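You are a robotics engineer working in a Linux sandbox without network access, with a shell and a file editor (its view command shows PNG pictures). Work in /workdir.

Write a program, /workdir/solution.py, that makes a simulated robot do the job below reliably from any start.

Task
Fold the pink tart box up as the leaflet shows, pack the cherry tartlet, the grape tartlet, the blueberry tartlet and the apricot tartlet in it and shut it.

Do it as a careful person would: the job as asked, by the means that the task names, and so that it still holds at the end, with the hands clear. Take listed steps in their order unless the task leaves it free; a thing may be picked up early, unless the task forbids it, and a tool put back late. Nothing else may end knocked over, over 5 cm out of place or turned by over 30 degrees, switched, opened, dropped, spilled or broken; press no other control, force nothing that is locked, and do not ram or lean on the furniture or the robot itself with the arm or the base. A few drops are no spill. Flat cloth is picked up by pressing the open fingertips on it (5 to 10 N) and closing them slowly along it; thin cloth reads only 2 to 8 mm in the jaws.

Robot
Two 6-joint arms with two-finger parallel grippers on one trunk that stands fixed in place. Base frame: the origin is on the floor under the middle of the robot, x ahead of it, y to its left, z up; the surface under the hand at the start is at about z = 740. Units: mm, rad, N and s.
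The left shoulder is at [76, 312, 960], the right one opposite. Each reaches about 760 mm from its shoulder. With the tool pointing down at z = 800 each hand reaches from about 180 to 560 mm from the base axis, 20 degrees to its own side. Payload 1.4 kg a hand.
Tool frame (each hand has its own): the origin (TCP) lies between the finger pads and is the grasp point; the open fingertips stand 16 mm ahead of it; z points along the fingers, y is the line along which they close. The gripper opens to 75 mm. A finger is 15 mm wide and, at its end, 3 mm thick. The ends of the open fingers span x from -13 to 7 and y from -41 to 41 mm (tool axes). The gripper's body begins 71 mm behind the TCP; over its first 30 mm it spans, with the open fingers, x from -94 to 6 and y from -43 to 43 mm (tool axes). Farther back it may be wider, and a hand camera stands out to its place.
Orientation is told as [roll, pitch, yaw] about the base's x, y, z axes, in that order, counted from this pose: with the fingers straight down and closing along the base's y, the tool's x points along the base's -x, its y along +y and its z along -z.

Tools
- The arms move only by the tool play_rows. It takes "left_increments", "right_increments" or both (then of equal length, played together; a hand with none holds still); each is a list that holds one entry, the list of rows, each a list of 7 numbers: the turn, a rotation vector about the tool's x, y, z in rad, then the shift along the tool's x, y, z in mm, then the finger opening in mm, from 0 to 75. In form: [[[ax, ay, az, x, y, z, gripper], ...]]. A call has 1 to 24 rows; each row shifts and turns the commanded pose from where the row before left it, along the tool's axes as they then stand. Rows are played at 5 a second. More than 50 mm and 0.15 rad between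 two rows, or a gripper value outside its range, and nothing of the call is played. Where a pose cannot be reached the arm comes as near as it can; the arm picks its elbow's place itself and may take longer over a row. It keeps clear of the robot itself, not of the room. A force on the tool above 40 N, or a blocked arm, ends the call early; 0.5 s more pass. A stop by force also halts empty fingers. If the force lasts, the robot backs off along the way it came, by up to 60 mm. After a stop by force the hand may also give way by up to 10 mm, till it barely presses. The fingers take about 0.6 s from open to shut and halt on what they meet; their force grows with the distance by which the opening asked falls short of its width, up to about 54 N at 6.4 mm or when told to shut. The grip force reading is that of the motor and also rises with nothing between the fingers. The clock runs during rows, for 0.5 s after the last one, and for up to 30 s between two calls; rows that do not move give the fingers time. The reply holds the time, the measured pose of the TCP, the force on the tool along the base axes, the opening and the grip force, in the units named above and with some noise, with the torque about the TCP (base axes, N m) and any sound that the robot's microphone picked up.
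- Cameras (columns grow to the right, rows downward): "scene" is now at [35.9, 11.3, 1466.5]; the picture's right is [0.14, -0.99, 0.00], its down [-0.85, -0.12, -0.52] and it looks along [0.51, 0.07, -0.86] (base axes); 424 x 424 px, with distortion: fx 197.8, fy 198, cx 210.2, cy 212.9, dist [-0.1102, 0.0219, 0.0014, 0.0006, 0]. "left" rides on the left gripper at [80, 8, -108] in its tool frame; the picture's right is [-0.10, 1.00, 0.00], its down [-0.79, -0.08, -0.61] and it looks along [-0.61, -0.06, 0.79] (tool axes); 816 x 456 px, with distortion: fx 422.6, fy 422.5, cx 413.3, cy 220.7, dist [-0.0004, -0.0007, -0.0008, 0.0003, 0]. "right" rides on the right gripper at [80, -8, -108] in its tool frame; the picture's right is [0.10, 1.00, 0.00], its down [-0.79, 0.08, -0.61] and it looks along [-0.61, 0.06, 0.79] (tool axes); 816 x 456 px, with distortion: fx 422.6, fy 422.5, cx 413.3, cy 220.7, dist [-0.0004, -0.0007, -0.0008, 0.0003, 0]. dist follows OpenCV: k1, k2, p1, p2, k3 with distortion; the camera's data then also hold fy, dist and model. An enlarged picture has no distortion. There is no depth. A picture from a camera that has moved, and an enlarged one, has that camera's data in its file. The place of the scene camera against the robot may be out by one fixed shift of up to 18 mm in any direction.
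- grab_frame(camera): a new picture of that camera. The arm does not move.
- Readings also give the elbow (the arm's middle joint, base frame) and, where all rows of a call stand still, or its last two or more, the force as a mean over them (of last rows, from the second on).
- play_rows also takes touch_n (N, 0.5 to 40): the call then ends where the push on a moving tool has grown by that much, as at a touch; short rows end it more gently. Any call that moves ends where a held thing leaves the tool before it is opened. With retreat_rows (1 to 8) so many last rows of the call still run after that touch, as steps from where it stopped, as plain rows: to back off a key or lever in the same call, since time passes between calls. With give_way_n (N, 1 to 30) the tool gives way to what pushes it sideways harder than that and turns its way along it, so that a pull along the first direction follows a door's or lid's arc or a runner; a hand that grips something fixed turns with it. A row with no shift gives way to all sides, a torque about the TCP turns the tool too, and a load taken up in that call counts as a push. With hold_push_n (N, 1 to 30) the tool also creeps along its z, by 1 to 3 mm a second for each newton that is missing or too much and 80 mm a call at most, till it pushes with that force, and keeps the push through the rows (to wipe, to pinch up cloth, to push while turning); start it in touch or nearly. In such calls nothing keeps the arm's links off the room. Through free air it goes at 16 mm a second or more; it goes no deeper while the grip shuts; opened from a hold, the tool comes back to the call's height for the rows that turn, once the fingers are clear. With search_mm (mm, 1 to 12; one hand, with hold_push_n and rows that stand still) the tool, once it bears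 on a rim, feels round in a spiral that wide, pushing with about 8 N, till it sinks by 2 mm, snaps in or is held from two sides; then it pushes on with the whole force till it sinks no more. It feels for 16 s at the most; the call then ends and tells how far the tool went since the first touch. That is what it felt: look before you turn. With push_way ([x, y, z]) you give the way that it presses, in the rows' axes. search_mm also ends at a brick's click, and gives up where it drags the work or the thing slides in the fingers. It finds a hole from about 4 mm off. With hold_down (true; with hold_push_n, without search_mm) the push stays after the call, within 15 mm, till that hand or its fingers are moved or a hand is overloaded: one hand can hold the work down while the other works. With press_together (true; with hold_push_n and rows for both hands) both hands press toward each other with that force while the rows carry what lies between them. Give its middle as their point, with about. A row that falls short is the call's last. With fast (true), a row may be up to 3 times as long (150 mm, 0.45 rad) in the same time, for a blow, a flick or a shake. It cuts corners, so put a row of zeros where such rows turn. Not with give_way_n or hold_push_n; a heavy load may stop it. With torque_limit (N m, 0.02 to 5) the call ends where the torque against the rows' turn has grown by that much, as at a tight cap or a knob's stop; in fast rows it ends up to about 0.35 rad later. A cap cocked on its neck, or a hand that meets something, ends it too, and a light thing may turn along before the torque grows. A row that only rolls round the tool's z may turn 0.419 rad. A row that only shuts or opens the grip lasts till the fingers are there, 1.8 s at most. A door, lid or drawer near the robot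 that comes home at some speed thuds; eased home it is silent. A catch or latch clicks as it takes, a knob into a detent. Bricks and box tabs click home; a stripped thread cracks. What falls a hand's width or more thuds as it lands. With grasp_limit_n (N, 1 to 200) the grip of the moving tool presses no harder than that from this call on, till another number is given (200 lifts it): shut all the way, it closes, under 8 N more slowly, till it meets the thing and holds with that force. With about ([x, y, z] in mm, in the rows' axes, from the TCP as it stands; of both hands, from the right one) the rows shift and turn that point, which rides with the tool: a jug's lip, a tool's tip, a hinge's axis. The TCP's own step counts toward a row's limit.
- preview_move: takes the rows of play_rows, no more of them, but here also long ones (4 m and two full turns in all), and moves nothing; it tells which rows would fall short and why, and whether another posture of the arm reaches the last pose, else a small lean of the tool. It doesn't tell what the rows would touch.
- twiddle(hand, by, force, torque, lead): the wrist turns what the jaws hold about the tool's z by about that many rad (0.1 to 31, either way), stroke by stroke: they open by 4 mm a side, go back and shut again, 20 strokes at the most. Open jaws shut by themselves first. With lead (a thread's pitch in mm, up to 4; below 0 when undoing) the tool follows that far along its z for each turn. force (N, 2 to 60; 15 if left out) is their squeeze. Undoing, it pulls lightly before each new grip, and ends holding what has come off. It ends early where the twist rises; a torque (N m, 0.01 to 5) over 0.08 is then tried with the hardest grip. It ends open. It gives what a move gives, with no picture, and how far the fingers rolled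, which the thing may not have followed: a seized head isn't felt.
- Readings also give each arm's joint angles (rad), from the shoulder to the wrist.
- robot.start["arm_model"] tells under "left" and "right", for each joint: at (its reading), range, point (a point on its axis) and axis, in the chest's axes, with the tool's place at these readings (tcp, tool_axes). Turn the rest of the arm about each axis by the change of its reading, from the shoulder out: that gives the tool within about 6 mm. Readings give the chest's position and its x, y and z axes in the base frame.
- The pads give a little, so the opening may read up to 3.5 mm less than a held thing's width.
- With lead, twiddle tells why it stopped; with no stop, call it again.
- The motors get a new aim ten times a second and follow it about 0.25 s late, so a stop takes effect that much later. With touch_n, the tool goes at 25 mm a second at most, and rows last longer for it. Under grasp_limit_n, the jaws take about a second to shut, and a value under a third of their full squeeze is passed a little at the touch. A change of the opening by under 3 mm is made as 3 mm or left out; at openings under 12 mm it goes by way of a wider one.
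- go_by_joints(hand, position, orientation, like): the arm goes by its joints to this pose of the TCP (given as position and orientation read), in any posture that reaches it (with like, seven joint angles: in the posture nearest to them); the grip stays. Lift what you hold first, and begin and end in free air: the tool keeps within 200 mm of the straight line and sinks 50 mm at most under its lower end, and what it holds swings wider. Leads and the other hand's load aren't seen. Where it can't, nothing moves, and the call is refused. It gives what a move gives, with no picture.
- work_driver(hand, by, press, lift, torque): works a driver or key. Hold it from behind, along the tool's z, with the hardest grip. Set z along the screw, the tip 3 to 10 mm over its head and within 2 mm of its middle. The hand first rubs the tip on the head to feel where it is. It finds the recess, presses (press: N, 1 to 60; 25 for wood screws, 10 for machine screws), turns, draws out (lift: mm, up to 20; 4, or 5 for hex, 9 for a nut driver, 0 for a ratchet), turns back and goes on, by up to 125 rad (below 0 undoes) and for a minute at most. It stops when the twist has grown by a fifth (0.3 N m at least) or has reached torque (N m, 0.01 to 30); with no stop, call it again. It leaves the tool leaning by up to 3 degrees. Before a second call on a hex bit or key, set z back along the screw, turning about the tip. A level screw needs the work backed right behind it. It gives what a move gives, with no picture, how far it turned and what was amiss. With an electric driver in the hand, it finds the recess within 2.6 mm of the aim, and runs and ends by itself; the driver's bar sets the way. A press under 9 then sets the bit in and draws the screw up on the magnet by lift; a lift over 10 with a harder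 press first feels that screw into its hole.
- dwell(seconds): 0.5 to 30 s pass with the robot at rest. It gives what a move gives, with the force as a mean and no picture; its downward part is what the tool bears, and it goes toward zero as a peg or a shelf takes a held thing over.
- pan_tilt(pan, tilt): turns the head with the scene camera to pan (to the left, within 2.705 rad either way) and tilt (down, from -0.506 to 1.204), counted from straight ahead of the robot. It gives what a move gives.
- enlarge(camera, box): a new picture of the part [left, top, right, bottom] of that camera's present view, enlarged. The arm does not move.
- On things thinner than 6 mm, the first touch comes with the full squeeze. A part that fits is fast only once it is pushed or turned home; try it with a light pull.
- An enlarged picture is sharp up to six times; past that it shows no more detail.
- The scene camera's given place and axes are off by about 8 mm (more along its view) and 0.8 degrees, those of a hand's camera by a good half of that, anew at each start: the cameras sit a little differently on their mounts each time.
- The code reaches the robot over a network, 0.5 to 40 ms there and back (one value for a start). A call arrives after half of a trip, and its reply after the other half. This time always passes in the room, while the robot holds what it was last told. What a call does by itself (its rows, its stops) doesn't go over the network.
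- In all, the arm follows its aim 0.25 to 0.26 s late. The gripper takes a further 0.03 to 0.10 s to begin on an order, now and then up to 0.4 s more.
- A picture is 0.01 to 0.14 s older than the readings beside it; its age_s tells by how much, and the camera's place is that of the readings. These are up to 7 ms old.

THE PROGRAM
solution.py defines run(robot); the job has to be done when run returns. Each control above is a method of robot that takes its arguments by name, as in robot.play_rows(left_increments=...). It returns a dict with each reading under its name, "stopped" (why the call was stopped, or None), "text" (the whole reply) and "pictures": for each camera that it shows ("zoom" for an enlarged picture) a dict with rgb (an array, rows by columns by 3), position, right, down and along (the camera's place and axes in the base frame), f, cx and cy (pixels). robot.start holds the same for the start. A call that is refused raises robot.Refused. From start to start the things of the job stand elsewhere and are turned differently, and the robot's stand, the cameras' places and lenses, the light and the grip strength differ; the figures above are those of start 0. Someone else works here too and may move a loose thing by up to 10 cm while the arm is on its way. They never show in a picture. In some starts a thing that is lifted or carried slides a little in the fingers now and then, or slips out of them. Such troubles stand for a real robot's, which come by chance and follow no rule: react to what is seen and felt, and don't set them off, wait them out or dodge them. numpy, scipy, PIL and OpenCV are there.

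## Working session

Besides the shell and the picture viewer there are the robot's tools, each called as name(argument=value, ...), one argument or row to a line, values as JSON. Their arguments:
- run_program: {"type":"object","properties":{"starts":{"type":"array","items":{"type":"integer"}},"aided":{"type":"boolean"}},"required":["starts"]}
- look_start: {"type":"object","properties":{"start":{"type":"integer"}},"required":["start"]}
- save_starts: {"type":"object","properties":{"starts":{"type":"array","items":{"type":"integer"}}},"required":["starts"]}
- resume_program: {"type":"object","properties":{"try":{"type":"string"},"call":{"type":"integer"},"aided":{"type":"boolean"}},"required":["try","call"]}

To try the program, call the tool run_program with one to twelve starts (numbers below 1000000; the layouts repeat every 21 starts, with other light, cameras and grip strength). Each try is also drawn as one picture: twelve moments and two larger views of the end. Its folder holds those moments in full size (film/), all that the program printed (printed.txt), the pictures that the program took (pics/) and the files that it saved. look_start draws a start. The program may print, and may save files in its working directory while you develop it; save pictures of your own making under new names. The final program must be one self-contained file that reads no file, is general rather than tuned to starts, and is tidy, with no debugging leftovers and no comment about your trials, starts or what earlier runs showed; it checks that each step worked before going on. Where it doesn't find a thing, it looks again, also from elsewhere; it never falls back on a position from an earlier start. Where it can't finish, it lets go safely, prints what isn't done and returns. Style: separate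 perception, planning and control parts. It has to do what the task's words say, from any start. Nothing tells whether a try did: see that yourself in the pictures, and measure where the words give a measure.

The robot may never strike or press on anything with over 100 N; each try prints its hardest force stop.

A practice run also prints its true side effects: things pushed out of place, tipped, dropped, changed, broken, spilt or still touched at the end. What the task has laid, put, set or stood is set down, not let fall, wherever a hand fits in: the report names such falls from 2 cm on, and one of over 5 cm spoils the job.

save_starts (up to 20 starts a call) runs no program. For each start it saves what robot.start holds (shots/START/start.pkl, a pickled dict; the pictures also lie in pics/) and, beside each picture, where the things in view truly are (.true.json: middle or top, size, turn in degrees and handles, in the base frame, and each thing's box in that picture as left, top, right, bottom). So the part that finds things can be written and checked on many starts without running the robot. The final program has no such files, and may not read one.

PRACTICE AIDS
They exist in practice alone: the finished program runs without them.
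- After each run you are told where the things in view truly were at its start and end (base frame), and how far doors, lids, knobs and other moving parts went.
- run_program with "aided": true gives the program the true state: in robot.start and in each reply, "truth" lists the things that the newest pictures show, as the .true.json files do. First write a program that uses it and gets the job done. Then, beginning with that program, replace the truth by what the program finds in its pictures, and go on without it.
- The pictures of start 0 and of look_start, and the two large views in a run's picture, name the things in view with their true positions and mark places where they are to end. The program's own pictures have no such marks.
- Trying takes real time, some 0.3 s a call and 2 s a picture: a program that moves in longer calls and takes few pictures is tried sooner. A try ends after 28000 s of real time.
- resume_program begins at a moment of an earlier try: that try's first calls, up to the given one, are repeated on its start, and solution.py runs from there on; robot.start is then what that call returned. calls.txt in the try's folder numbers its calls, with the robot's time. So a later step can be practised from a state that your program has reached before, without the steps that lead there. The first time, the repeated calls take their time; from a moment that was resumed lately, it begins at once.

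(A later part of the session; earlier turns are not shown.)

run_program(
  starts=[2,4,5,6,13,18],
  aided=true,
)

```text
start 2: the program ran to its end; ended at 455 s after 313 calls; force stops 1, the hardest at 40 N; side effects: tart box is still touched; tart box front is still touched; tart box inner is still touched; picture: runs/067_start2/film.png
truly, at the start (base frame, mm): pink tart box middle [460.0, -191.0, 742.0], turned 180.0 degrees; cherry tartlet middle [446.0, 250.0, 762.0], turned 151.0 degrees; pink tart box inside top [460.0, -193.0, 743.0], turned 180.0 degrees; grape tartlet middle [370.0, 292.0, 762.0], turned 174.0 degrees; blueberry tartlet middle [398.0, 163.0, 762.0], turned -163.0 degrees; apricot tartlet middle [323.0, 204.0, 762.0], turned -140.0 degrees; pink tart box right front ear middle [354.0, -79.0, 741.0], turned to 0.0 degrees (shut 90.0, open 0.0); pink tart box right side middle [354.0, -191.0, 742.0], turned to -0.0 degrees (shut 90.0, open 0.0); pink tart box wall top middle [460.0, -52.0, 741.0], turned to -0.0 degrees (shut 90.0, open 0.0); pink tart box front wall middle [460.0, -80.0, 741.0], turned to 0.0 degrees (shut 90.0, open 0.0); pink tart box inner wall middle [460.0, -25.0, 741.0], turned to -0.0 degrees (shut 90.0, open 0.0); pink tart box right back ear middle [354.0, -302.0, 742.0], turned to -0.0 degrees (shut 90.0, open 0.0); pastry board middle [384.0, 227.0, 746.0], turned 151.0 degrees; pink tart box left front ear middle [566.0, -79.0, 741.0], turned to 0.0 degrees (shut 90.0, open 0.0); pink tart box back wall middle [460.0, -303.0, 742.0], turned to -0.0 degrees (shut 90.0, open 0.0); pink tart box left side middle [566.0, -192.0, 742.0], turned to -0.0 degrees (shut 90.0, open 0.0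)
truly, at the end (base frame, mm): pink tart box middle [403.0, -186.0, 741.0], turned 178.0 degrees; cherry tartlet middle [446.0, 250.0, 762.0], turned 151.0 degrees; pink tart box inside top [403.0, -188.0, 743.0], turned 178.0 degrees; grape tartlet middle [370.0, 292.0, 762.0], turned 174.0 degrees; pink tart box front wall middle [406.0, -100.0, 766.0], turned to 89.8 degrees (shut 90.0, open 0.0); pink tart box inner wall middle [406.0, -106.0, 767.0], turned to 99.3 degrees (shut 90.0, open 0.0); pink tart box wall top middle [406.0, -103.0, 791.0], turned to 81.1 degrees (shut 90.0, open 0.0); pink tart box right front ear middle [354.0, -101.0, 766.0], turned to 89.6 degrees (shut 90.0, open 0.0); pink tart box left front ear middle [459.0, -105.0, 767.0], turned to 89.6 degrees (shut 90.0, open 0.0); pink tart box back wall middle [400.0, -298.0, 741.0], turned to 0.0 degrees (shut 90.0, open 0.0); pink tart box left side middle [485.0, -189.0, 766.0], turned to 88.9 degrees (shut 90.0, open 0.0); pink tart box right side middle [322.0, -184.0, 766.0], turned to 90.2 degrees (shut 90.0, open 0.0); pink tart box left back ear middle [486.0, -300.0, 766.0], turned to -9.1 degrees (shut 90.0, open 0.0); pink tart box right back ear middle [310.0, -293.0, 766.0], turned to -17.8 degrees (shut 90.0, open 0.0); pink tart box lid middle [396.0, -404.0, 741.0], turned to -0.0 degrees (shut 90.0, open 0.0); pink tart box left lid wing middle [492.0, -410.0, 742.0], turned to 0.1 degrees (shut 90.0, open 0.0)
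truly, parts that move: pink tart box right front ear turns from 90 (shut) to 0 (open) degrees: 0 at the start, -78.9 to 154.4 on the way, 89.6 at the end; pink tart box right side turns from 90 (shut) to 0 (open) degrees: -0 at the start, -0 to 161.6 on the way, 90.2 at the end; pink tart box wall top turns from 90 (shut) to 0 (open) degrees: -0 at the start, -0.2 to 97.5 on the way, 81.1 at the end; pink tart box front wall turns from 90 (shut) to 0 (open) degrees: 0 at the start, 0 to 90.6 on the way, 89.8 at the end; pink tart box inner wall turns from 90 (shut) to 0 (open) degrees: -0 at the start, -0 to 110.1 on the way, 99.3 at the end; pink tart box right back ear turns from 90 (shut) to 0 (open) degrees: -0 at the start, -78.9 to 0.1 on the way, -17.8 at the end; pink tart box left front ear turns from 90 (shut) to 0 (open) degrees: 0 at the start, -27.9 to 157 on the way, 89.6 at the end; pink tart box back wall turns from 90 (shut) to 0 (open) degrees: -0 at the start, -0.8 to 0.8 on the way, 0 at the end

start 4: the program ran to its end; ended at 947 s after 620 calls; force stops 0; side effects: none; picture: runs/067_start4/film.png
truly, at the start (base frame, mm): pink tart box middle [410.0, -241.0, 742.0], turned 180.0 degrees; cherry tartlet middle [407.0, 191.0, 762.0], turned 151.0 degrees; pink tart box inside top [410.0, -243.0, 743.0], turned 180.0 degrees; grape tartlet middle [332.0, 232.0, 762.0], turned 174.0 degrees; blueberry tartlet middle [359.0, 103.0, 762.0], turned -163.0 degrees; apricot tartlet middle [284.0, 145.0, 762.0], turned -140.0 degrees; pastry board middle [345.0, 168.0, 746.0], turned 151.0 degrees; pink tart box right front ear middle [304.0, -129.0, 741.0], turned to 0.0 degrees (shut 90.0, open 0.0); pink tart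 box right side middle [304.0, -241.0, 742.0], turned to -0.0 degrees (shut 90.0, open 0.0); pink tart box front wall middle [410.0, -130.0, 741.0], turned to 0.0 degrees (shut 90.0, open 0.0); pink tart box wall top middle [410.0, -102.0, 741.0], turned to -0.0 degrees (shut 90.0, open 0.0); pink tart box inner wall middle [410.0, -75.0, 741.0], turned to -0.0 degrees (shut 90.0, open 0.0); pink tart box right back ear middle [304.0, -352.0, 742.0], turned to -0.0 degrees (shut 90.0, open 0.0); pink tart box left front ear middle [516.0, -129.0, 741.0], turned to 0.0 degrees (shut 90.0, open 0.0); pink tart box back wall middle [410.0, -353.0, 742.0], turned to -0.0 degrees (shut 90.0, open 0.0); pink tart box left side middle [516.0, -242.0, 742.0], turned to -0.0 degrees (shut 90.0, open 0.0)
truly, at the end (base frame, mm): pink tart box middle [373.0, -144.0, 742.0], turned 163.0 degrees; pink tart box inside top [373.0, -145.0, 743.0], turned 163.0 degrees; blueberry tartlet middle [359.0, 103.0, 762.0], turned -163.0 degrees; apricot tartlet middle [284.0, 145.0, 762.0], turned -140.0 degrees; pink tart box lid flap middle [286.0, -438.0, 760.0], turned to 65.2 degrees (shut 90.0, open 0.0); pink tart box left side middle [452.0, -167.0, 766.0], turned to 89.4 degrees (shut 90.0, open 0.0); pink tart box left back ear middle [402.0, -237.0, 766.0], turned to 93.2 degrees (shut 90.0, open 0.0); pink tart box right lid wing middle [239.0, -334.0, 760.0], turned to 96.3 degrees (shut 90.0, open 0.0); pink tart box wall top middle [397.0, -64.0, 790.0], turned to 92.1 degrees (shut 90.0, open 0.0); pink tart box lid middle [312.0, -352.0, 741.0], turned to 0.0 degrees (shut 90.0, open 0.0); pink tart box left front ear middle [448.0, -79.0, 766.0], turned to 89.6 degrees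 (shut 90.0, open 0.0); pink tart box inner wall middle [396.0, -67.0, 766.0], turned to 87.0 degrees (shut 90.0, open 0.0); pink tart box front wall middle [398.0, -60.0, 766.0], turned to 89.4 degrees (shut 90.0, open 0.0); pink tart box right back ear middle [297.0, -210.0, 766.0], turned to 85.5 degrees (shut 90.0, open 0.0); pink tart box left lid wing middle [385.0, -377.0, 761.0], turned to 89.6 degrees (shut 90.0, open 0.0); pink tart box back wall middle [342.0, -250.0, 742.0], turned to -0.0 degrees (shut 90.0, open 0.0)
truly, parts that move: pink tart box right front ear turns from 90 (shut) to 0 (open) degrees: 0 at the start, -78 to 153.4 on the way, 89.6 at the end; pink tart box right side turns from 90 (shut) to 0 (open) degrees: -0 at the start, -0 to 161.1 on the way, 90 at the end; pink tart box front wall turns from 90 (shut) to 0 (open) degrees: 0 at the start, -0.6 to 90.8 on the way, 89.4 at the end; pink tart box wall top turns from 90 (shut) to 0 (open) degrees: -0 at the start, -0.2 to 98.3 on the way, 92.1 at the end; pink tart box inner wall turns from 90 (shut) to 0 (open) degrees: -0 at the start, -0 to 110.5 on the way, 87 at the end; pink tart box right back ear turns from 90 (shut) to 0 (open) degrees: -0 at the start, -77.5 to 153.5 on the way, 85.5 at the end; pink tart box left front ear turns from 90 (shut) to 0 (open) degrees: 0 at the start, -27.7 to 156.2 on the way, 89.6 at the end; pink tart box back wall turns from 90 (shut) to 0 (open) degrees: -0 at the start, -0.8 to 0.8 on the way, -0 at the end

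start 5: the program ran to its end; ended at 1046 s after 711 calls; force stops 0; side effects: none; picture: runs/067_start5/film.png
truly, at the start (base frame, mm): pink tart box middle [460.0, -291.0, 742.0], turned 180.0 degrees; cherry tartlet middle [388.0, 201.0, 762.0], turned -144.0 degrees; pink tart box inside top [460.0, -293.0, 743.0], turned 180.0 degrees; grape tartlet middle [318.0, 150.0, 762.0], turned -121.0 degrees; blueberry tartlet middle [446.0, 119.0, 762.0], turned -98.0 degrees; apricot tartlet middle [376.0, 69.0, 762.0], turned -75.0 degrees; pastry board middle [382.0, 135.0, 746.0], turned -144.0 degrees; pink tart box right front ear middle [354.0, -179.0, 741.0], turned to 0.0 degrees (shut 90.0, open 0.0); pink tart box right side middle [354.0, -291.0, 742.0], turned to -0.0 degrees (shut 90.0, open 0.0); pink tart box wall top middle [460.0, -152.0, 741.0], turned to -0.0 degrees (shut 90.0, open 0.0); pink tart box front wall middle [460.0, -180.0, 741.0], turned to 0.0 degrees (shut 90.0, open 0.0); pink tart box inner wall middle [460.0, -125.0, 741.0], turned to -0.0 degrees (shut 90.0, open 0.0); pink tart box right back ear middle [354.0, -402.0, 742.0], turned to -0.0 degrees (shut 90.0, open 0.0); pink tart box left front ear middle [566.0, -179.0, 741.0], turned to 0.0 degrees (shut 90.0, open 0.0); pink tart box back wall middle [460.0, -403.0, 742.0], turned to -0.0 degrees (shut 90.0, open 0.0); pink tart box left side middle [566.0, -292.0, 742.0], turned to -0.0 degrees (shut 90.0, open 0.0)
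truly, at the end (base frame, mm): pink tart box middle [379.0, -132.0, 741.0], turned 180.0 degrees; pink tart box inside top [379.0, -134.0, 743.0], turned 180.0 degrees; pink tart box wall top middle [380.0, -49.0, 790.0], turned to 90.7 degrees (shut 90.0, open 0.0); pink tart box front wall middle [380.0, -45.0, 766.0], turned to 89.4 degrees (shut 90.0, open 0.0); pink tart box inner wall middle [380.0, -53.0, 766.0], turned to 88.5 degrees (shut 90.0, open 0.0); pink tart box lid flap middle [380.0, -57.0, 764.0], turned to 85.0 degrees (shut 90.0, open 0.0); pink tart box left front ear middle [432.0, -49.0, 766.0], turned to 89.6 degrees (shut 90.0, open 0.0); pink tart box right front ear middle [328.0, -49.0, 766.0], turned to 89.6 degrees (shut 90.0, open 0.0); pastry board middle [382.0, 135.0, 746.0], turned -144.0 degrees; pink tart box lid middle [379.0, -139.0, 787.0], turned to 94.7 degrees (shut 90.0, open 0.0); pink tart box back wall middle [379.0, -220.0, 766.0], turned to 87.6 degrees (shut 90.0, open 0.0); pink tart box left back ear middle [433.0, -216.0, 766.0], turned to 89.8 degrees (shut 90.0, open 0.0); pink tart box right back ear middle [325.0, -215.0, 766.0], turned to 89.5 degrees (shut 90.0, open 0.0); pink tart box right lid wing middle [305.0, -136.0, 768.0], turned to 97.4 degrees (shut 90.0, open 0.0); pink tart box left lid wing middle [456.0, -137.0, 768.0], turned to 89.7 degrees (shut 90.0, open 0.0); pink tart box left side middle [461.0, -133.0, 766.0], turned to 89.7 degrees (shut 90.0, open 0.0)
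truly, parts that move: pink tart box right front ear turns from 90 (shut) to 0 (open) degrees: 0 at the start, -77.2 to 156.6 on the way, 89.6 at the end; pink tart box right side turns from 90 (shut) to 0 (open) degrees: -0 at the start, -0 to 160.6 on the way, 90.1 at the end; pink tart box wall top turns from 90 (shut) to 0 (open) degrees: -0 at the start, -0.2 to 98.2 on the way, 90.7 at the end; pink tart box front wall turns from 90 (shut) to 0 (open) degrees: 0 at the start, 0 to 90.7 on the way, 89.4 at the end; pink tart box inner wall turns from 90 (shut) to 0 (open) degrees: -0 at the start, -0 to 110.7 on the way, 88.5 at the end; pink tart box right back ear turns from 90 (shut) to 0 (open) degrees: -0 at the start, -77.1 to 152.2 on the way, 89.5 at the end; pink tart box left front ear turns from 90 (shut) to 0 (open) degrees: 0 at the start, -27.9 to 157.4 on the way, 89.6 at the end; pink tart box back wall turns from 90 (shut) to 0 (open) degrees: -0 at the start, -0.9 to 90.5 on the way, 87.6 at the end

start 6: the program ran to its end; ended at 839 s after 557 calls; force stops 0; side effects: none; picture: runs/067_start6/film.png
truly, at the start (base frame, mm): pink tart box middle [410.0, -92.0, 742.0], turned -180.0 degrees; cherry tartlet middle [359.0, 411.0, 762.0], turned -124.0 degrees; pink tart box inside top [410.0, -94.0, 743.0], turned -180.0 degrees; grape tartlet middle [311.0, 340.0, 762.0], turned -101.0 degrees; blueberry tartlet middle [442.0, 356.0, 762.0], turned -78.0 degrees; apricot tartlet middle [394.0, 284.0, 762.0], turned -55.0 degrees; pink tart box right front ear middle [304.0, 20.0, 741.0], turned to 0.0 degrees (shut 90.0, open 0.0); pink tart box right side middle [304.0, -92.0, 742.0], turned to -0.0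 degrees (shut 90.0, open 0.0); pink tart box front wall middle [410.0, 19.0, 741.0], turned to 0.0 degrees (shut 90.0, open 0.0); pink tart box wall top middle [410.0, 47.0, 741.0], turned to -0.0 degrees (shut 90.0, open 0.0); pink tart box inner wall middle [409.0, 74.0, 741.0], turned to -0.0 degrees (shut 90.0, open 0.0); pastry board middle [377.0, 348.0, 746.0], turned -124.0 degrees; pink tart box right back ear middle [304.0, -203.0, 742.0], turned to -0.0 degrees (shut 90.0, open 0.0); pink tart box back wall middle [410.0, -204.0, 742.0], turned to -0.0 degrees (shut 90.0, open 0.0); pink tart box left front ear middle [516.0, 20.0, 741.0], turned to 0.0 degrees (shut 90.0, open 0.0); pink tart box left side middle [516.0, -92.0, 742.0], turned to -0.0 degrees (shut 90.0, open 0.0)
truly, at the end (base frame, mm): pink tart box middle [319.0, -151.0, 742.0], turned 152.0 degrees; cherry tartlet middle [359.0, 411.0, 762.0], turned -124.0 degrees; pink tart box inside top [318.0, -153.0, 743.0], turned 152.0 degrees; grape tartlet middle [311.0, 340.0, 762.0], turned -101.0 degrees; blueberry tartlet middle [442.0, 356.0, 762.0], turned -78.0 degrees; pink tart box left lid wing middle [288.0, -385.0, 760.0], turned to 73.3 degrees (shut 90.0, open 0.0); pink tart box left side middle [391.0, -189.0, 766.0], turned to 89.4 degrees (shut 90.0, open 0.0); pink tart box left front ear middle [404.0, -102.0, 766.0], turned to 89.6 degrees (shut 90.0, open 0.0); pink tart box lid middle [217.0, -343.0, 741.0], turned to 0.0 degrees (shut 90.0, open 0.0); pink tart box wall top middle [358.0, -77.0, 791.0], turned to 90.0 degrees (shut 90.0, open 0.0); pink tart box inner wall middle [356.0, -81.0, 766.0], turned to 89.1 degrees (shut 90.0, open 0.0); pink tart box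 left back ear middle [328.0, -249.0, 766.0], turned to 91.8 degrees (shut 90.0, open 0.0); pink tart box front wall middle [359.0, -74.0, 766.0], turned to 89.4 degrees (shut 90.0, open 0.0); pink tart box lid flap middle [170.0, -433.0, 742.0], turned to 0.3 degrees (shut 90.0, open 0.0); pink tart box right lid wing middle [149.0, -311.0, 760.0], turned to 95.3 degrees (shut 90.0, open 0.0); pink tart box back wall middle [267.0, -249.0, 742.0], turned to -0.0 degrees (shut 90.0, open 0.0)
truly, parts that move: pink tart box right front ear turns from 90 (shut) to 0 (open) degrees: 0 at the start, -60.9 to 153.3 on the way, 89.6 at the end; pink tart box right side turns from 90 (shut) to 0 (open) degrees: -0 at the start, -0 to 155.2 on the way, 90.5 at the end; pink tart box front wall turns from 90 (shut) to 0 (open) degrees: 0 at the start, 0 to 90.7 on the way, 89.4 at the end; pink tart box wall top turns from 90 (shut) to 0 (open) degrees: -0 at the start, -0.2 to 98.3 on the way, 90 at the end; pink tart box inner wall turns from 90 (shut) to 0 (open) degrees: -0 at the start, -0 to 110.5 on the way, 89.1 at the end; pink tart box right back ear turns from 90 (shut) to 0 (open) degrees: -0 at the start, -60.9 to 151.8 on the way, 86 at the end; pink tart box back wall turns from 90 (shut) to 0 (open) degrees: -0 at the start, -0.8 to 0.8 on the way, -0 at the end; pink tart box left front ear turns from 90 (shut) to 0 (open) degrees: 0 at the start, -25.4 to 157.9 on the way, 89.6 at the end

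start 13: the program ran to its end; ended at 815 s after 539 calls; force stops 1, the hardest at 40 N; side effects: none; picture: runs/067_start13/film.png
truly, at the start (base frame, mm): pink tart box middle [510.0, -142.0, 742.0], turned 180.0 degrees; cherry tartlet middle [547.0, 182.0, 762.0], turned 100.0 degrees; grape tartlet middle [532.0, 267.0, 762.0], turned 123.0 degrees; blueberry tartlet middle [448.0, 164.0, 762.0], turned 146.0 degrees; apricot tartlet middle [433.0, 249.0, 762.0], turned 169.0 degrees; pink tart box right front ear middle [404.0, -29.0, 741.0], turned to 0.0 degrees (shut 90.0, open 0.0); pink tart box right side middle [404.0, -141.0, 742.0], turned to -0.0 degrees (shut 90.0, open 0.0); pink tart box front wall middle [510.0, -30.0, 741.0], turned to 0.0 degrees (shut 90.0, open 0.0); pink tart box wall top middle [510.0, -2.0, 741.0], turned to -0.0 degrees (shut 90.0, open 0.0); pink tart box right back ear middle [404.0, -252.0, 742.0], turned to -0.0 degrees (shut 90.0, open 0.0); pink tart box inner wall middle [510.0, 25.0, 741.0], turned to -0.0 degrees (shut 90.0, open 0.0); pink tart box back wall middle [510.0, -253.0, 742.0], turned to -0.0 degrees (shut 90.0, open 0.0); pastry board middle [490.0, 216.0, 746.0], turned 100.0 degrees; pink tart box left front ear middle [616.0, -29.0, 741.0], turned to 0.0 degrees (shut 90.0, open 0.0); pink tart box right lid wing middle [414.0, -362.0, 741.0], turned to 0.0 degrees (shut 90.0, open 0.0); pink tart box left side middle [616.0, -142.0, 742.0], turned to -0.0 degrees (shut 90.0, open 0.0)
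truly, at the end (base frame, mm): pink tart box middle [408.0, -202.0, 742.0], turned 173.0 degrees; pink tart box inside top [408.0, -203.0, 743.0], turned 173.0 degrees; grape tartlet middle [532.0, 267.0, 762.0], turned 123.0 degrees; pink tart box wall top middle [418.0, -119.0, 790.0], turned to 90.9 degrees (shut 90.0, open 0.0); pink tart box left lid wing middle [476.0, -432.0, 742.0], turned to 0.1 degrees (shut 90.0, open 0.0); pink tart box inner wall middle [418.0, -122.0, 766.0], turned to 88.3 degrees (shut 90.0, open 0.0); pink tart box right side middle [327.0, -191.0, 766.0], turned to 90.0 degrees (shut 90.0, open 0.0); pink tart box front wall middle [418.0, -115.0, 766.0], turned to 89.4 degrees (shut 90.0, open 0.0); pink tart box right front ear middle [366.0, -112.0, 766.0], turned to 89.6 degrees (shut 90.0, open 0.0); pink tart box left side middle [489.0, -212.0, 766.0], turned to 89.3 degrees (shut 90.0, open 0.0); pink tart box left front ear middle [470.0, -125.0, 766.0], turned to 89.6 degrees (shut 90.0, open 0.0); pink tart box right back ear middle [344.0, -279.0, 766.0], turned to 87.1 degrees (shut 90.0, open 0.0); pink tart box left back ear middle [451.0, -293.0, 766.0], turned to 85.5 degrees (shut 90.0, open 0.0); pink tart box lid middle [381.0, -417.0, 741.0], turned to 0.0 degrees (shut 90.0, open 0.0); pink tart box back wall middle [394.0, -312.0, 742.0], turned to -0.0 degrees (shut 90.0, open 0.0); pink tart box lid flap middle [369.0, -518.0, 742.0], turned to 0.1 degrees (shut 90.0, open 0.0)
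truly, parts that move: pink tart box right front ear turns from 90 (shut) to 0 (open) degrees: 0 at the start, -78.6 to 154.8 on the way, 89.6 at the end; pink tart box right side turns from 90 (shut) to 0 (open) degrees: -0 at the start, -0 to 161.1 on the way, 90 at the end; pink tart box front wall turns from 90 (shut) to 0 (open) degrees: 0 at the start, 0 to 91 on the way, 89.4 at the end; pink tart box wall top turns from 90 (shut) to 0 (open) degrees: -0 at the start, -0.2 to 98 on the way, 90.9 at the end; pink tart box right back ear turns from 90 (shut) to 0 (open) degrees: -0 at the start, -78.6 to 155 on the way, 87.1 at the end; pink tart box inner wall turns from 90 (shut) to 0 (open) degrees: -0 at the start, -0 to 110 on the way, 88.3 at the end; pink tart box back wall turns from 90 (shut) to 0 (open) degrees: -0 at the start, -0.7 to 0.2 on the way, -0 at the end; pink tart box left front ear turns from 90 (shut) to 0 (open) degrees: 0 at the start, -23.8 to 148.7 on the way, 89.6 at the end

start 18: the program ran to its end; ended at 828 s after 530 calls; force stops 0; side effects: none; picture: runs/067_start18/film.png
truly, at the start (base frame, mm): pink tart box middle [460.0, -141.0, 742.0], turned 180.0 degrees; cherry tartlet middle [408.0, 332.0, 762.0], turned -96.0 degrees; pink tart box inside top [460.0, -143.0, 743.0], turned 180.0 degrees; grape tartlet middle [399.0, 246.0, 762.0], turned -73.0 degrees; blueberry tartlet middle [507.0, 321.0, 762.0], turned -50.0 degrees; apricot tartlet middle [498.0, 236.0, 762.0], turned -27.0 degrees; pink tart box right front ear middle [354.0, -29.0, 741.0], turned to 0.0 degrees (shut 90.0, open 0.0); pink tart box right side middle [354.0, -141.0, 742.0], turned to -0.0 degrees (shut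 90.0, open 0.0); pink tart box front wall middle [460.0, -30.0, 741.0], turned to 0.0 degrees (shut 90.0, open 0.0); pink tart box wall top middle [460.0, -2.0, 741.0], turned to -0.0 degrees (shut 90.0, open 0.0); pink tart box inner wall middle [460.0, 25.0, 741.0], turned to -0.0 degrees (shut 90.0, open 0.0); pink tart box right back ear middle [354.0, -252.0, 742.0], turned to -0.0 degrees (shut 90.0, open 0.0); pastry board middle [453.0, 284.0, 746.0], turned -96.0 degrees; pink tart box back wall middle [460.0, -253.0, 742.0], turned to -0.0 degrees (shut 90.0, open 0.0); pink tart box left front ear middle [566.0, -29.0, 741.0], turned to 0.0 degrees (shut 90.0, open 0.0); pink tart box left side middle [566.0, -142.0, 742.0], turned to -0.0 degrees (shut 90.0, open 0.0)
truly, at the end (base frame, mm): pink tart box middle [374.0, -154.0, 742.0], turned 158.0 degrees; cherry tartlet middle [408.0, 332.0, 762.0], turned -96.0 degrees; pink tart box inside top [374.0, -156.0, 743.0], turned 158.0 degrees; blueberry tartlet middle [507.0, 321.0, 762.0], turned -50.0 degrees; pink tart box left side middle [450.0, -185.0, 766.0], turned to 89.3 degrees (shut 90.0, open 0.0); pink tart box wall top middle [406.0, -77.0, 791.0], turned to 89.4 degrees (shut 90.0, open 0.0); pink tart box lid flap middle [253.0, -448.0, 742.0], turned to 0.3 degrees (shut 90.0, open 0.0); pink tart box left front ear middle [455.0, -97.0, 766.0], turned to 89.6 degrees (shut 90.0, open 0.0); pink tart box inner wall middle [405.0, -80.0, 766.0], turned to 89.8 degrees (shut 90.0, open 0.0); pink tart box left back ear middle [394.0, -248.0, 766.0], turned to 98.0 degrees (shut 90.0, open 0.0); pink tart box front wall middle [407.0, -74.0, 766.0], turned to 89.4 degrees (shut 90.0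, open 0.0); pink tart box right lid wing middle [221.0, -329.0, 760.0], turned to 96.8 degrees (shut 90.0, open 0.0); pink tart box lid middle [291.0, -355.0, 741.0], turned to 0.0 degrees (shut 90.0, open 0.0); pink tart box right front ear middle [358.0, -57.0, 766.0], turned to 89.6 degrees (shut 90.0, open 0.0); pink tart box right side middle [299.0, -123.0, 766.0], turned to 90.0 degrees (shut 90.0, open 0.0); pink tart box left lid wing middle [360.0, -387.0, 760.0], turned to 93.4 degrees (shut 90.0, open 0.0)
truly, parts that move: pink tart box right front ear turns from 90 (shut) to 0 (open) degrees: 0 at the start, -78.7 to 151.3 on the way, 89.6 at the end; pink tart box right side turns from 90 (shut) to 0 (open) degrees: -0 at the start, -0 to 161 on the way, 90 at the end; pink tart box front wall turns from 90 (shut) to 0 (open) degrees: 0 at the start, 0 to 90.6 on the way, 89.4 at the end; pink tart box wall top turns from 90 (shut) to 0 (open) degrees: -0 at the start, -0.2 to 98.2 on the way, 89.4 at the end; pink tart box inner wall turns from 90 (shut) to 0 (open) degrees: -0 at the start, -0 to 111 on the way, 89.8 at the end; pink tart box right back ear turns from 90 (shut) to 0 (open) degrees: -0 at the start, -78.6 to 153.9 on the way, 86.8 at the end; pink tart box back wall turns from 90 (shut) to 0 (open) degrees: -0 at the start, -0.8 to 0.3 on the way, -0 at the end; pink tart box left front ear turns from 90 (shut) to 0 (open) degrees: 0 at the start, -27.9 to 158.7 on the way, 89.6 at the end
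```

```bash
cd /workdir; for s in 2 4 5 6 13 18; do echo "--- $s"; grep -E "FAILED|cut short|out of reach|slipped" runs/067_start$s/out.txt | cut -c1-190;  grep -E "^==" runs/067_start$s/out.txt | awk '{printf "%s:%s%s ",$3,$5,$7}'; echo; done; grep -A14 -m1 "^squeeze" runs/067_start2/out.txt | cut -c1-60,110-200
```

```text
--- 2
FAILED a move was cut short (stopped in row 5 (left hand): the force on the tool passed its limit at 40 N (the readings are from after the stop); the commanded pose is now the measured one) 
30:prep(401,-186,1)y1 125:sides(396,-186,2)y-1 195:sides2(396,-186,2)y-1 245:ears(403,-186,2)y-1 277:pre(403,-187,2)y-2 
--- 4
flap: a move was cut short (row 2 (row 2: the arm would meet the robot's body; short by 4.0 mm and 0.087 rad))
flap: a move was cut short (row 2 (row 2: the arm would meet the robot's body; short by 3.0 mm and 0.087 rad))
flap: a move was cut short (row 2 (row 2: the arm would meet the robot's body; short by 4.0 mm and 0.087 rad))
flap: a move was cut short (row 2 (row 2: the arm would meet the robot's body; short by 4.0 mm and 0.087 rad))
flap: a move was cut short (row 2 (row 2: the arm would meet the robot's body; short by 4.0 mm and 0.087 rad))
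flap: a move was cut short (row 2 (row 2: the arm would meet the robot's body; short by 4.0 mm and 0.087 rad))
flap: a move was cut short (row 2 (row 2: the arm would meet the robot's body; short by 4.0 mm and 0.087 rad))
flap: a move was cut short (row 2 (row 2: the arm would meet the robot's body; short by 4.0 mm and 0.087 rad))
flap: a move was cut short (row 12 (row 12: the arm would meet the robot's body; short by 3.0 mm and 0.017 rad))
FAILED the flap does not stay up ['exp:2119', 'flap:2102', 'crease:1570']
37:prep(397,-182,2)y1 125:sides(391,-182,2)y0 199:sides2(392,-183,2)y0 255:ears(410,-184,2)y-1 288:pre(412,-181,2)y-1 333:roll(412,-181,2)y-1 344:rim(412,-181,2)y-1 384:bears(412,-182,1)y-1 524:wings(365,-166,2)y-18 
--- 5
37:prep(390,-192,2)y2 118:sides(385,-192,2)y1 200:sides2(386,-193,2)y1 251:ears(388,-192,2)y-1 282:pre(388,-190,2)y-1 318:roll(388,-191,2)y-1 328:rim(388,-191,2)y-1 368:bears(388,-191,1)y-1 474:wings(369,-189,2)y-8 503:flap(370,-186,2)y-8 530:carry(372,-186,1)y-7 539:near(375,-127,1)y-3 641:pack(375,-127,1)y-3 672:lower(383,-127,1)y-2 695:tuck(379,-132,1)y0 711:press(379,-132,1)y0 
--- 6
far wing: a move was cut short (row 4 (row 4: the arm would meet the robot's body; short by 7.0 mm and 0.0 rad))
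far wing: a move was cut short (row 4 (row 4: the arm would meet the robot's body; short by 9.0 mm and 0.0 rad))
far wing: a move was cut short (row 3 (row 3: the arm would meet the robot's body; short by 10.0 mm and 0.017 rad))
FAILED the far wing does not stay up ['exp:2119', 'wings:2100', 'crease:1570']
37:prep(391,-186,2)y-2 128:sides(385,-186,2)y-3 230:sides2(405,-188,2)y3 282:ears(410,-188,2)y3 315:pre(410,-188,2)y3 348:roll(410,-188,2)y3 359:rim(409,-189,2)y3 399:bears(409,-189,1)y3 
--- 13
near side: a move was cut short (stopped in row 2 (right hand): the force on the tool passed its limit at 40 N (the readings are from after the stop); the commanded pose is now the measured 
FAILED the far wing does not stay up ['exp:2119', 'wings:2100', 'crease:1570']
37:prep(391,-194,2)y-2 131:sides(392,-195,2)y-1 245:sides2(389,-197,2)y-1 296:ears(400,-197,2)y-4 328:pre(398,-199,2)y-4 366:roll(398,-199,2)y-4 377:rim(398,-199,2)y-4 417:bears(398,-199,1)y-4 
--- 18
flap: a move was cut short (row 7 (row 7: the arm would meet the robot's body; short by 4.0 mm and 0.0 rad))
flap: a move was cut short (row 8 (row 8: the arm would meet the robot's body; short by 4.0 mm and 0.0 rad))
flap: a move was cut short (row 8 (row 8: the arm would meet the robot's body; short by 4.0 mm and 0.0 rad))
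flap: a move was cut short (row 8 (row 8: the arm would meet the robot's body; short by 4.0 mm and 0.0 rad))
flap: a move was cut short (row 8 (row 8: the arm would meet the robot's body; short by 4.0 mm and 0.0 rad))
flap: a move was cut short (row 8 (row 8: the arm would meet the robot's body; short by 4.0 mm and 0.0 rad))
flap: a move was cut short (row 8 (row 8: the arm would meet the robot's body; short by 4.0 mm and 0.0 rad))
flap: a move was cut short (row 8 (row 8: the arm would meet the robot's body; short by 4.0 mm and 0.0 rad))
flap: a move was cut short (row 8 (row 8: the arm would meet the robot's body; short by 4.0 mm and 0.0 rad))
flap: a move was cut short (row 8 (row 8: the arm would meet the robot's body; short by 4.0 mm and 0.0 rad))
flap: a move was cut short (row 8 (row 8: the arm would meet the robot's body; short by 4.0 mm and 0.0 rad))
flap: a move was cut short (row 8 (row 8: the arm would meet the robot's body; short by 4.0 mm and 0.0 rad))
FAILED the flap does not stay up ['exp:2119', 'flap:2102', 'crease:1570']
37:prep(418,-181,2)y0 134:sides(410,-182,2)y-2 184:sides2(411,-181,2)y-2 235:ears(420,-180,2)y-3 265:pre(421,-181,2)y-3 301:roll(421,-181,2)y-3 308:rim(420,-182,1)y-3 348:bears(421,-182,1)y-3 470:wings(374,-154,2)y-22 
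squeeze 12 23.7 13.0 (403,-186,1)y-2 NS=90 FS=90 NFE=90 FFE=
squeeze 22 21.8 17.6 (403,-186,1)y-2 NS=90 FS=89 NFE=90 FFE=
squeeze 35 16.2 24.2 (403,-186,1)y-2 NS=90 FS=89 NFE=90 FFE=
squeeze 50 8.7 50.1 (403,-186,1)y-2 NS=90 FS=89 NFE=90 FFE=9
   SOUND 312 heard: click, click ['heard']
#313 press_again r[-2 -36 3] e[-1 -1 -0] F[-4 -0 24] g0/39 |
#313 seat_tabs l[4 79 7][4 88 7] e[1 2 -1] F[-0 1 0] g9/5 | 
FAILED a move was cut short (stopped in row 5 (left hand): te readings are from after the stop); the commanded pose is now the measured one) ['exp:2119
END 313 454.6 (403,-186,1)y-2 NS=90 FS=89 NFE=90 FFE=90 NBE=
```

```bash
cd /workdir && awk '/== CP .* bears/,0' runs/067_start18/out.txt | grep -v "^#.*| $" | cut -c1-150 | tail -82 | grep -v "^#.*tilt_up.*| [A-Z]*=[0-9]* $"
```

```text
#389 prise r[78 -234 4][112 -234 20] e[-3 -4 -2] F[2 -2 13] g38/18 | FW=30 
#390 leave r[88 -232 74][163 -232 76] e[5 -2 5] F[-8 3 -0] g75/0 | (421,-181,2)y-2 FW=9 
  look#392 r 0.74 48 err(-2,-8,-1) FW=9/9 score
#396 tilt_up r[52 -233 3][107 -233 15] e[-2 -3 -2] F[5 -2 15] g57/4 | (420,-181,2)y-2 FW=31 
#398 tilt_up r[56 -234 4][96 -233 24] e[1 -4 -1] F[6 -0 8] g45/3 | (418,-180,2)y-4 FW=39 
#400 leave r[62 -232 72][137 -233 75] e[8 -3 4] F[-5 1 1] g75/0 | (415,-180,2)y-4 FW=18 
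  look#402 r 0.84 49 err(-4,-7,-1) FW=18/18 score
#405 tilt_up r[51 -234 2][111 -234 8] e[-1 -4 -2] F[4 -1 18] g60/6 | (415,-179,2)y-4 FW=30 
#407 tilt_up r[55 -234 3][100 -234 20] e[2 -4 -1] F[5 -1 13] g48/7 | (414,-179,2)y-5 FW=49 
#408 tilt_up r[56 -235 4][90 -234 21] e[2 -5 -1] F[6 -1 9] g38/1 | (410,-177,2)y-7 FW=42 
#410 leave r[62 -233 72][137 -233 74] e[8 -3 3] F[-6 2 1] g75/0 | (407,-176,2)y-7 FW=23 
  look#412 r 0.84 47 err(-5,-8,-1) FW=23/23 score
#417 tilt_up r[53 -233 3][98 -232 19] e[1 -3 -1] F[4 -0 13] g48/7 | (407,-176,2)y-8 FW=58 
#418 tilt_up r[55 -233 4][90 -233 22] e[2 -3 -1] F[5 -1 10] g40/4 | (404,-174,2)y-9 FW=60 
#420 leave r[61 -231 71][136 -232 74] e[8 -2 2] F[-5 1 2] g75/0 | (400,-172,2)y-10 FW=29 
  look#422 r 0.77 44 err(-5,-7,-1) FW=29/29 score
#426 tilt_up r[48 -232 2][98 -232 13] e[-2 -2 -2] F[5 -1 15] g51/5 | (399,-172,2)y-10 FW=55 
#427 tilt_up r[54 -233 3][92 -233 17] e[3 -3 -1] F[5 -1 10] g41/3 | (397,-170,2)y-12 FW=58 
#428 tilt_up r[52 -234 4][82 -233 19] e[4 -3 -0] F[6 -1 9] g34/6 | (393,-168,2)y-13 
#430 leave r[58 -231 71][133 -231 74] e[7 -1 2] F[-3 2 0] g75/0 | (391,-167,2)y-13 FW=31 
  look#432 r 0.82 45 err(-6,-8,-1) FW=31/31 score
#435 tilt_up r[47 -232 3][106 -232 9] e[-1 -2 -0] F[3 -2 16] g59/8 | (390,-167,2)y-14 FW=45 
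#437 tilt_up r[49 -233 3][88 -233 17] e[1 -3 -1] F[4 -1 12] g42/4 | (388,-165,2)y-15 FW=64 
#438 tilt_up r[50 -233 4][79 -233 19] e[2 -3 -1] F[5 -0 8] g33/8 | (384,-163,2)y-17 FW=62 
#440 leave r[57 -231 70][132 -231 73] e[9 -1 1] F[-4 2 1] g75/0 | (381,-162,2)y-17 FW=32 
  look#442 r 0.78 42 err(-6,-7,-1) FW=32/32 score
#445 tilt_up r[46 -232 3][104 -231 9] e[-2 -2 -0] F[3 -1 18] g58/7 | (381,-161,2)y-17 FW=48 
#447 tilt_up r[48 -232 4][85 -231 17] e[-1 -2 -1] F[5 -2 10] g40/3 | (379,-159,2)y-19 FW=66 
#448 tilt_up r[48 -233 4][76 -233 18] e[1 -3 0] F[6 -1 8] g31/10 | (376,-156,2)y-21 
#450 leave r[56 -231 70][131 -231 72] e[7 -1 1] F[-3 1 0] g75/0 | (375,-156,2)y-21 FW=35 
  look#452 r 0.81 43 err(-6,-6,-1) FW=35/35 score
#458 tilt_up r[46 -232 4][64 -232 13] e[-4 -2 -1] F[2 -0 11] g21/0 | (374,-154,2)y-22 FW=114 
#460 leave r[56 -229 69][131 -229 71] e[7 1 -0] F[-2 1 0] g75/0 | FW=62 
  look#463 r 0.70 42 err(-4,-3,-1) FW=61/62 score
#465 fold_over r[31 -228 3][55 -228 9] e[2 2 -0] F[-1 2 21] g25/0 | FW=162 
#467 fold_over r[30 -228 4][75 -228 28] e[1 2 1] F[0 0 14] g51/0 | FW=100 
#468 leave r[40 -227 68][115 -227 70] e[8 3 -1] F[-3 1 1] g75/0 | FW=93 
  look#470 r 0.64 27 err(-5,-3,-1) FW=93/93 score
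== CP 470 t=751 wings | (374,-154,2)y-22 NS=90 FS=89 NFE=90 FFE=90 FBE=98 front=89 rim=89 inner=90 FW=93 
  look#472 r 0.55 51 err(-5,-5,-1) 
flap: a move was cut short (row 7 (row 7: the arm would meet the robot's body; short by 4.0 mm and 0.0 rad))
  look#477 r 0.59 55 err(-5,-5,-1) flap=-0/0 score
flap: a move was cut short (row 8 (row 8: the arm would meet the robot's body; short by 4.0 mm and 0.0 rad))
  look#482 r 0.68 66 err(-5,-6,-1) flap=-0/0 score
flap: a move was cut short (row 8 (row 8: the arm would meet the robot's body; short by 4.0 mm and 0.0 rad))
  look#487 r 0.62 58 err(-6,-6,-1) flap=-0/0 score
flap: a move was cut short (row 8 (row 8: the arm would meet the robot's body; short by 4.0 mm and 0.0 rad))
  look#492 r 0.66 62 err(-5,-6,-1) flap=-0/0 score
flap: a move was cut short (row 8 (row 8: the arm would meet the robot's body; short by 4.0 mm and 0.0 rad))
  look#497 r 0.72 69 err(-5,-6,-1) flap=-0/0 score
flap: a move was cut short (row 8 (row 8: the arm would meet the robot's body; short by 4.0 mm and 0.0 rad))
  look#502 r 0.61 59 err(-5,-6,-1) flap=-0/0 score
flap: a move was cut short (row 8 (row 8: the arm would meet the robot's body; short by 4.0 mm and 0.0 rad))
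  look#507 r 0.69 66 err(-5,-6,-1) flap=-0/0 score
flap: a move was cut short (row 8 (row 8: the arm would meet the robot's body; short by 4.0 mm and 0.0 rad))
  look#512 r 0.66 62 err(-5,-6,-1) flap=-0/0 score
flap: a move was cut short (row 8 (row 8: the arm would meet the robot's body; short by 4.0 mm and 0.0 rad))
  look#517 r 0.70 68 err(-5,-6,-1) flap=-0/0 score
flap: a move was cut short (row 8 (row 8: the arm would meet the robot's body; short by 4.0 mm and 0.0 rad))
  look#522 r 0.68 65 err(-5,-6,-1) flap=-0/0 score
flap: a move was cut short (row 8 (row 8: the arm would meet the robot's body; short by 4.0 mm and 0.0 rad))
  look#527 r 0.69 66 err(-5,-6,-1) flap=-0/0 score
flap: a move was cut short (row 8 (row 8: the arm would meet the robot's body; short by 4.0 mm and 0.0 rad))
FAILED the flap does not stay up ['exp:2119', 'flap:2102', 'crease:1570']
END 530 827.9 (374,-154,2)y-22 FS=89 NFE=90 FFE=90 FBE=98 front=89 rim=89 inner=90 NW=97 
```

```bash
cd /workdir && python3 tmp/f.py 067_start18 403 409; sed -n '/look#402/,/look#412/p' runs/067_start18/out.txt | cut -c1-150; echo; sed -n '/== CP 348/,/#381/p' runs/067_start18/out.txt | cut -c1-130 | head -24;  python3 tmp/f.py 067_start18 360 365
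```

```text
404 dq [-0. -2.  2. -1.  0. -0.] strain [-0.6  7.1  4.7 -8.   5.8 -0.8] push [  6.  -3. -18.] [0.71 0.99 0.18] lag 46.0 0.07 F [3.7, -0.4, 17.6]
405 dq [ -2. -10.  18. -19.  -4.  -2.] strain [-0.7  7.8  6.2  2.2  4.7 -2.6] push [  3.  -2. -19.] [0.58 0.82 0.21] lag 66.0 0.17 F [4.4, -0.7, 17.5]
406 dq [ -2.  -9.  19. -21.  -4.  -1.] strain [-0.8  7.6  6.4  8.5  5.6 -3.6] push [  4.  -2. -18.] [0.74 0.98 0.33] lag 80.0 0.23 F [4.2, -1.1, 16.7]
407 dq [ -2.  -7.  17. -22.  -5.  -1.] strain [-0.9  6.1  5.9 13.2  5.5 -4.3] push [  3.  -2. -15.] [0.75 1.04 0.41] lag 83.0 0.26 F [4.6, -1.3, 12.6]
408 dq [ -2.  -5.  15. -21.  -4.  -1.] strain [-1.   4.6  5.9 15.   4.5 -4.2] push [ -0.  -1. -12.] [0.48 0.35 0.25] lag 82.0 0.26 F [5.6, -1.0, 9.3]
409 dq [-0. -0.  0. -0. -0. -0.] strain [-1.   4.6  5.8 15.1  4.5 -4.2] push [-10.   2.  -8.] [-0.33 -1.47 -0.22] lag 82.0 0.26 F [4.8, 0.0, 9.2]
  look#402 r 0.84 49 err(-4,-7,-1) FW=18/18 score
#403 tilt_up r[48 -234 1][123 -234 -0] e[2 -4 -2] F[1 0 20] g75/0 | 
#404 tilt_up r[51 -234 3][115 -234 1] e[2 -4 -1] F[4 -0 18] g64/10 | FW=19 
#405 tilt_up r[51 -234 2][111 -234 8] e[-1 -4 -2] F[4 -1 18] g60/6 | (415,-179,2)y-4 FW=30 
#406 tilt_up r[53 -234 2][105 -234 14] e[-0 -4 -1] F[4 -1 17] g54/9 | FW=41 
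#407 tilt_up r[55 -234 3][100 -234 20] e[2 -4 -1] F[5 -1 13] g48/7 | (414,-179,2)y-5 FW=49 
#408 tilt_up r[56 -235 4][90 -234 21] e[2 -5 -1] F[6 -1 9] g38/1 | (410,-177,2)y-7 FW=42 
#410 leave r[62 -233 72][137 -233 74] e[8 -3 3] F[-6 2 1] g75/0 | (407,-176,2)y-7 FW=23 
  look#412 r 0.84 47 err(-5,-8,-1) FW=23/23 score

== CP 348 t=525 bears | (421,-182,1)y-3 NS=90 FS=89 NFE=90 FFE=90 NBE=87 FBE=98 front=89 rim=89 inner=90 
#349 let_go l[-2 8 80] e[3 -3 2] F[0 0 -2] g0/35 | (420,-181,2)y-3 
  look#351 r 0.76 47 err(-4,-6,-1) 
#352 prise r[-66 -230 4][-128 -230 1] e[-2 0 1] F[4 -1 13] g61/0 | 
#353 prise r[-80 -229 4][-122 -229 2] e[-6 1 1] F[3 -1 14] g42/12 | (419,-182,2)y-3 NW=1 
#354 prise r[-83 -230 4][-120 -230 1] e[-1 -0 -0] F[1 -1 14] g37/9 | (419,-181,2)y-3 
#355 prise r[-80 -230 3][-109 -230 26] e[3 -0 -3] F[-3 0 21] g37/20 | NW=42 
#356 leave r[-86 -230 72][-161 -230 72] e[-0 -0 2] F[3 -1 1] g75/0 | NW=16 
  look#358 r 0.94 61 err(-6,-6,-1) NW=16/16 score
#359 tilt_up r[-47 -230 3][-122 -230 1] e[-0 0 -0] F[-2 -1 15] g75/0 | 
#360 tilt_up r[-47 -230 2][-119 -230 1] e[-2 -0 -1] F[-2 -1 18] g72/5 | (419,-182,2)y-3 
#361 tilt_up r[-48 -231 3][-113 -230 12] e[2 -1 -1] F[-4 1 18] g66/10 | NW=34 
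#362 tilt_up r[-49 -231 3][-106 -231 21] e[-0 -1 -1] F[-4 -0 20] g60/8 | (420,-181,2)y-3 NW=50 
#363 tilt_up r[-50 -231 3][-97 -231 27] e[-2 -1 -1] F[-5 0 20] g53/5 | (420,-181,2)y-2 NW=65 
#364 tilt_up r[-54 -231 2][-89 -231 30] e[-6 -1 -1] F[-5 1 21] g44/7 | (421,-181,2)y-2 NW=74 
#366 leave r[-52 -230 70][-127 -230 71] e[-1 -0 1] F[3 -2 -1] g75/0 | NW=39 
  look#368 r 0.82 49 err(-6,-7,-1) NW=39/39 score
#369 tilt_up r[-41 -231 2][-115 -231 1] e[-1 -1 -1] F[-1 -1 18] g75/0 | 
#370 tilt_up r[-43 -231 2][-101 -230 1] e[3 -1 -1] F[1 -0 18] g58/5 | NW=60 
#371 tilt_up r[-41 -231 3][-88 -230 9] e[5 -1 -2] F[-4 -0 19] g48/0 | NW=84 
#372 tilt_up r[-40 -231 3][-76 -231 13] e[5 -1 -2] F[-6 0 19] g37/6 | NW=108 
#373 tilt_up r[-40 -231 2][-62 -231 13] e[6 -1 -3] F[-2 0 20] g25/1 | NW=144 
#375 leave r[-44 -229 71][-119 -229 70] e[2 1 0] F[4 -1 0] g75/0 | (420,-181,2)y-2 NW=82 
  look#377 r 0.84 31 err(-5,-7,-1) NW=82/82 score
360 dq [ 0.  1. -1.  1. -0.  0.] strain [ 0.3  8.1  3.5  5.1  8.3 -0.3] push [ -3.   3. -18.] [-0.42 -0.17 -0.15] lag 53.0 0.19 F [-2.5, -1.1, 18.2]
361 dq [  5.   9. -19.  24.   7.   5.] strain [ 0.4  7.2  3.1 -6.   8.1  1.9] push [ -6.   3. -18.] [-0.96 -1.48 -0.13] lag 33.0 0.09 F [-3.5, 0.7, 17.9]
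362 dq [  4.  13. -21.  24.   6.   6.] strain [  0.8   7.8   2.1 -14.5   5.7   3.7] push [ -4.   3. -19.] [-0.69 -1.01  0.01] lag 37.0 0.08 F [-3.7, -0.2, 20.0]
363 dq [  4.  15. -22.  24.   5.   6.] strain [  0.7   8.4   0.9 -23.5   3.2   5.1] push [ -1.   1. -20.] [-0.23 -0.42  0.07] lag 59.0 0.16 F [-5.2, 0.2, 20.0]
364 dq [  3.  18. -25.  25.   4.   6.] strain [  0.7   8.2  -0.2 -33.7   1.    6.6] push [ -1.   1. -20.] [-0.17 -0.63  0.08] lag 87.0 0.28 F [-4.7, 1.2, 20.8]
365 dq [ 0.  0. -0.  0.  0.  0.] strain [  0.7   8.1  -0.  -33.8   0.9   6.6] push [ 10.  -2. -23.] [0.5  2.26 0.07] lag 87.0 0.28 F [-5.8, 0.8, 20.8]
```

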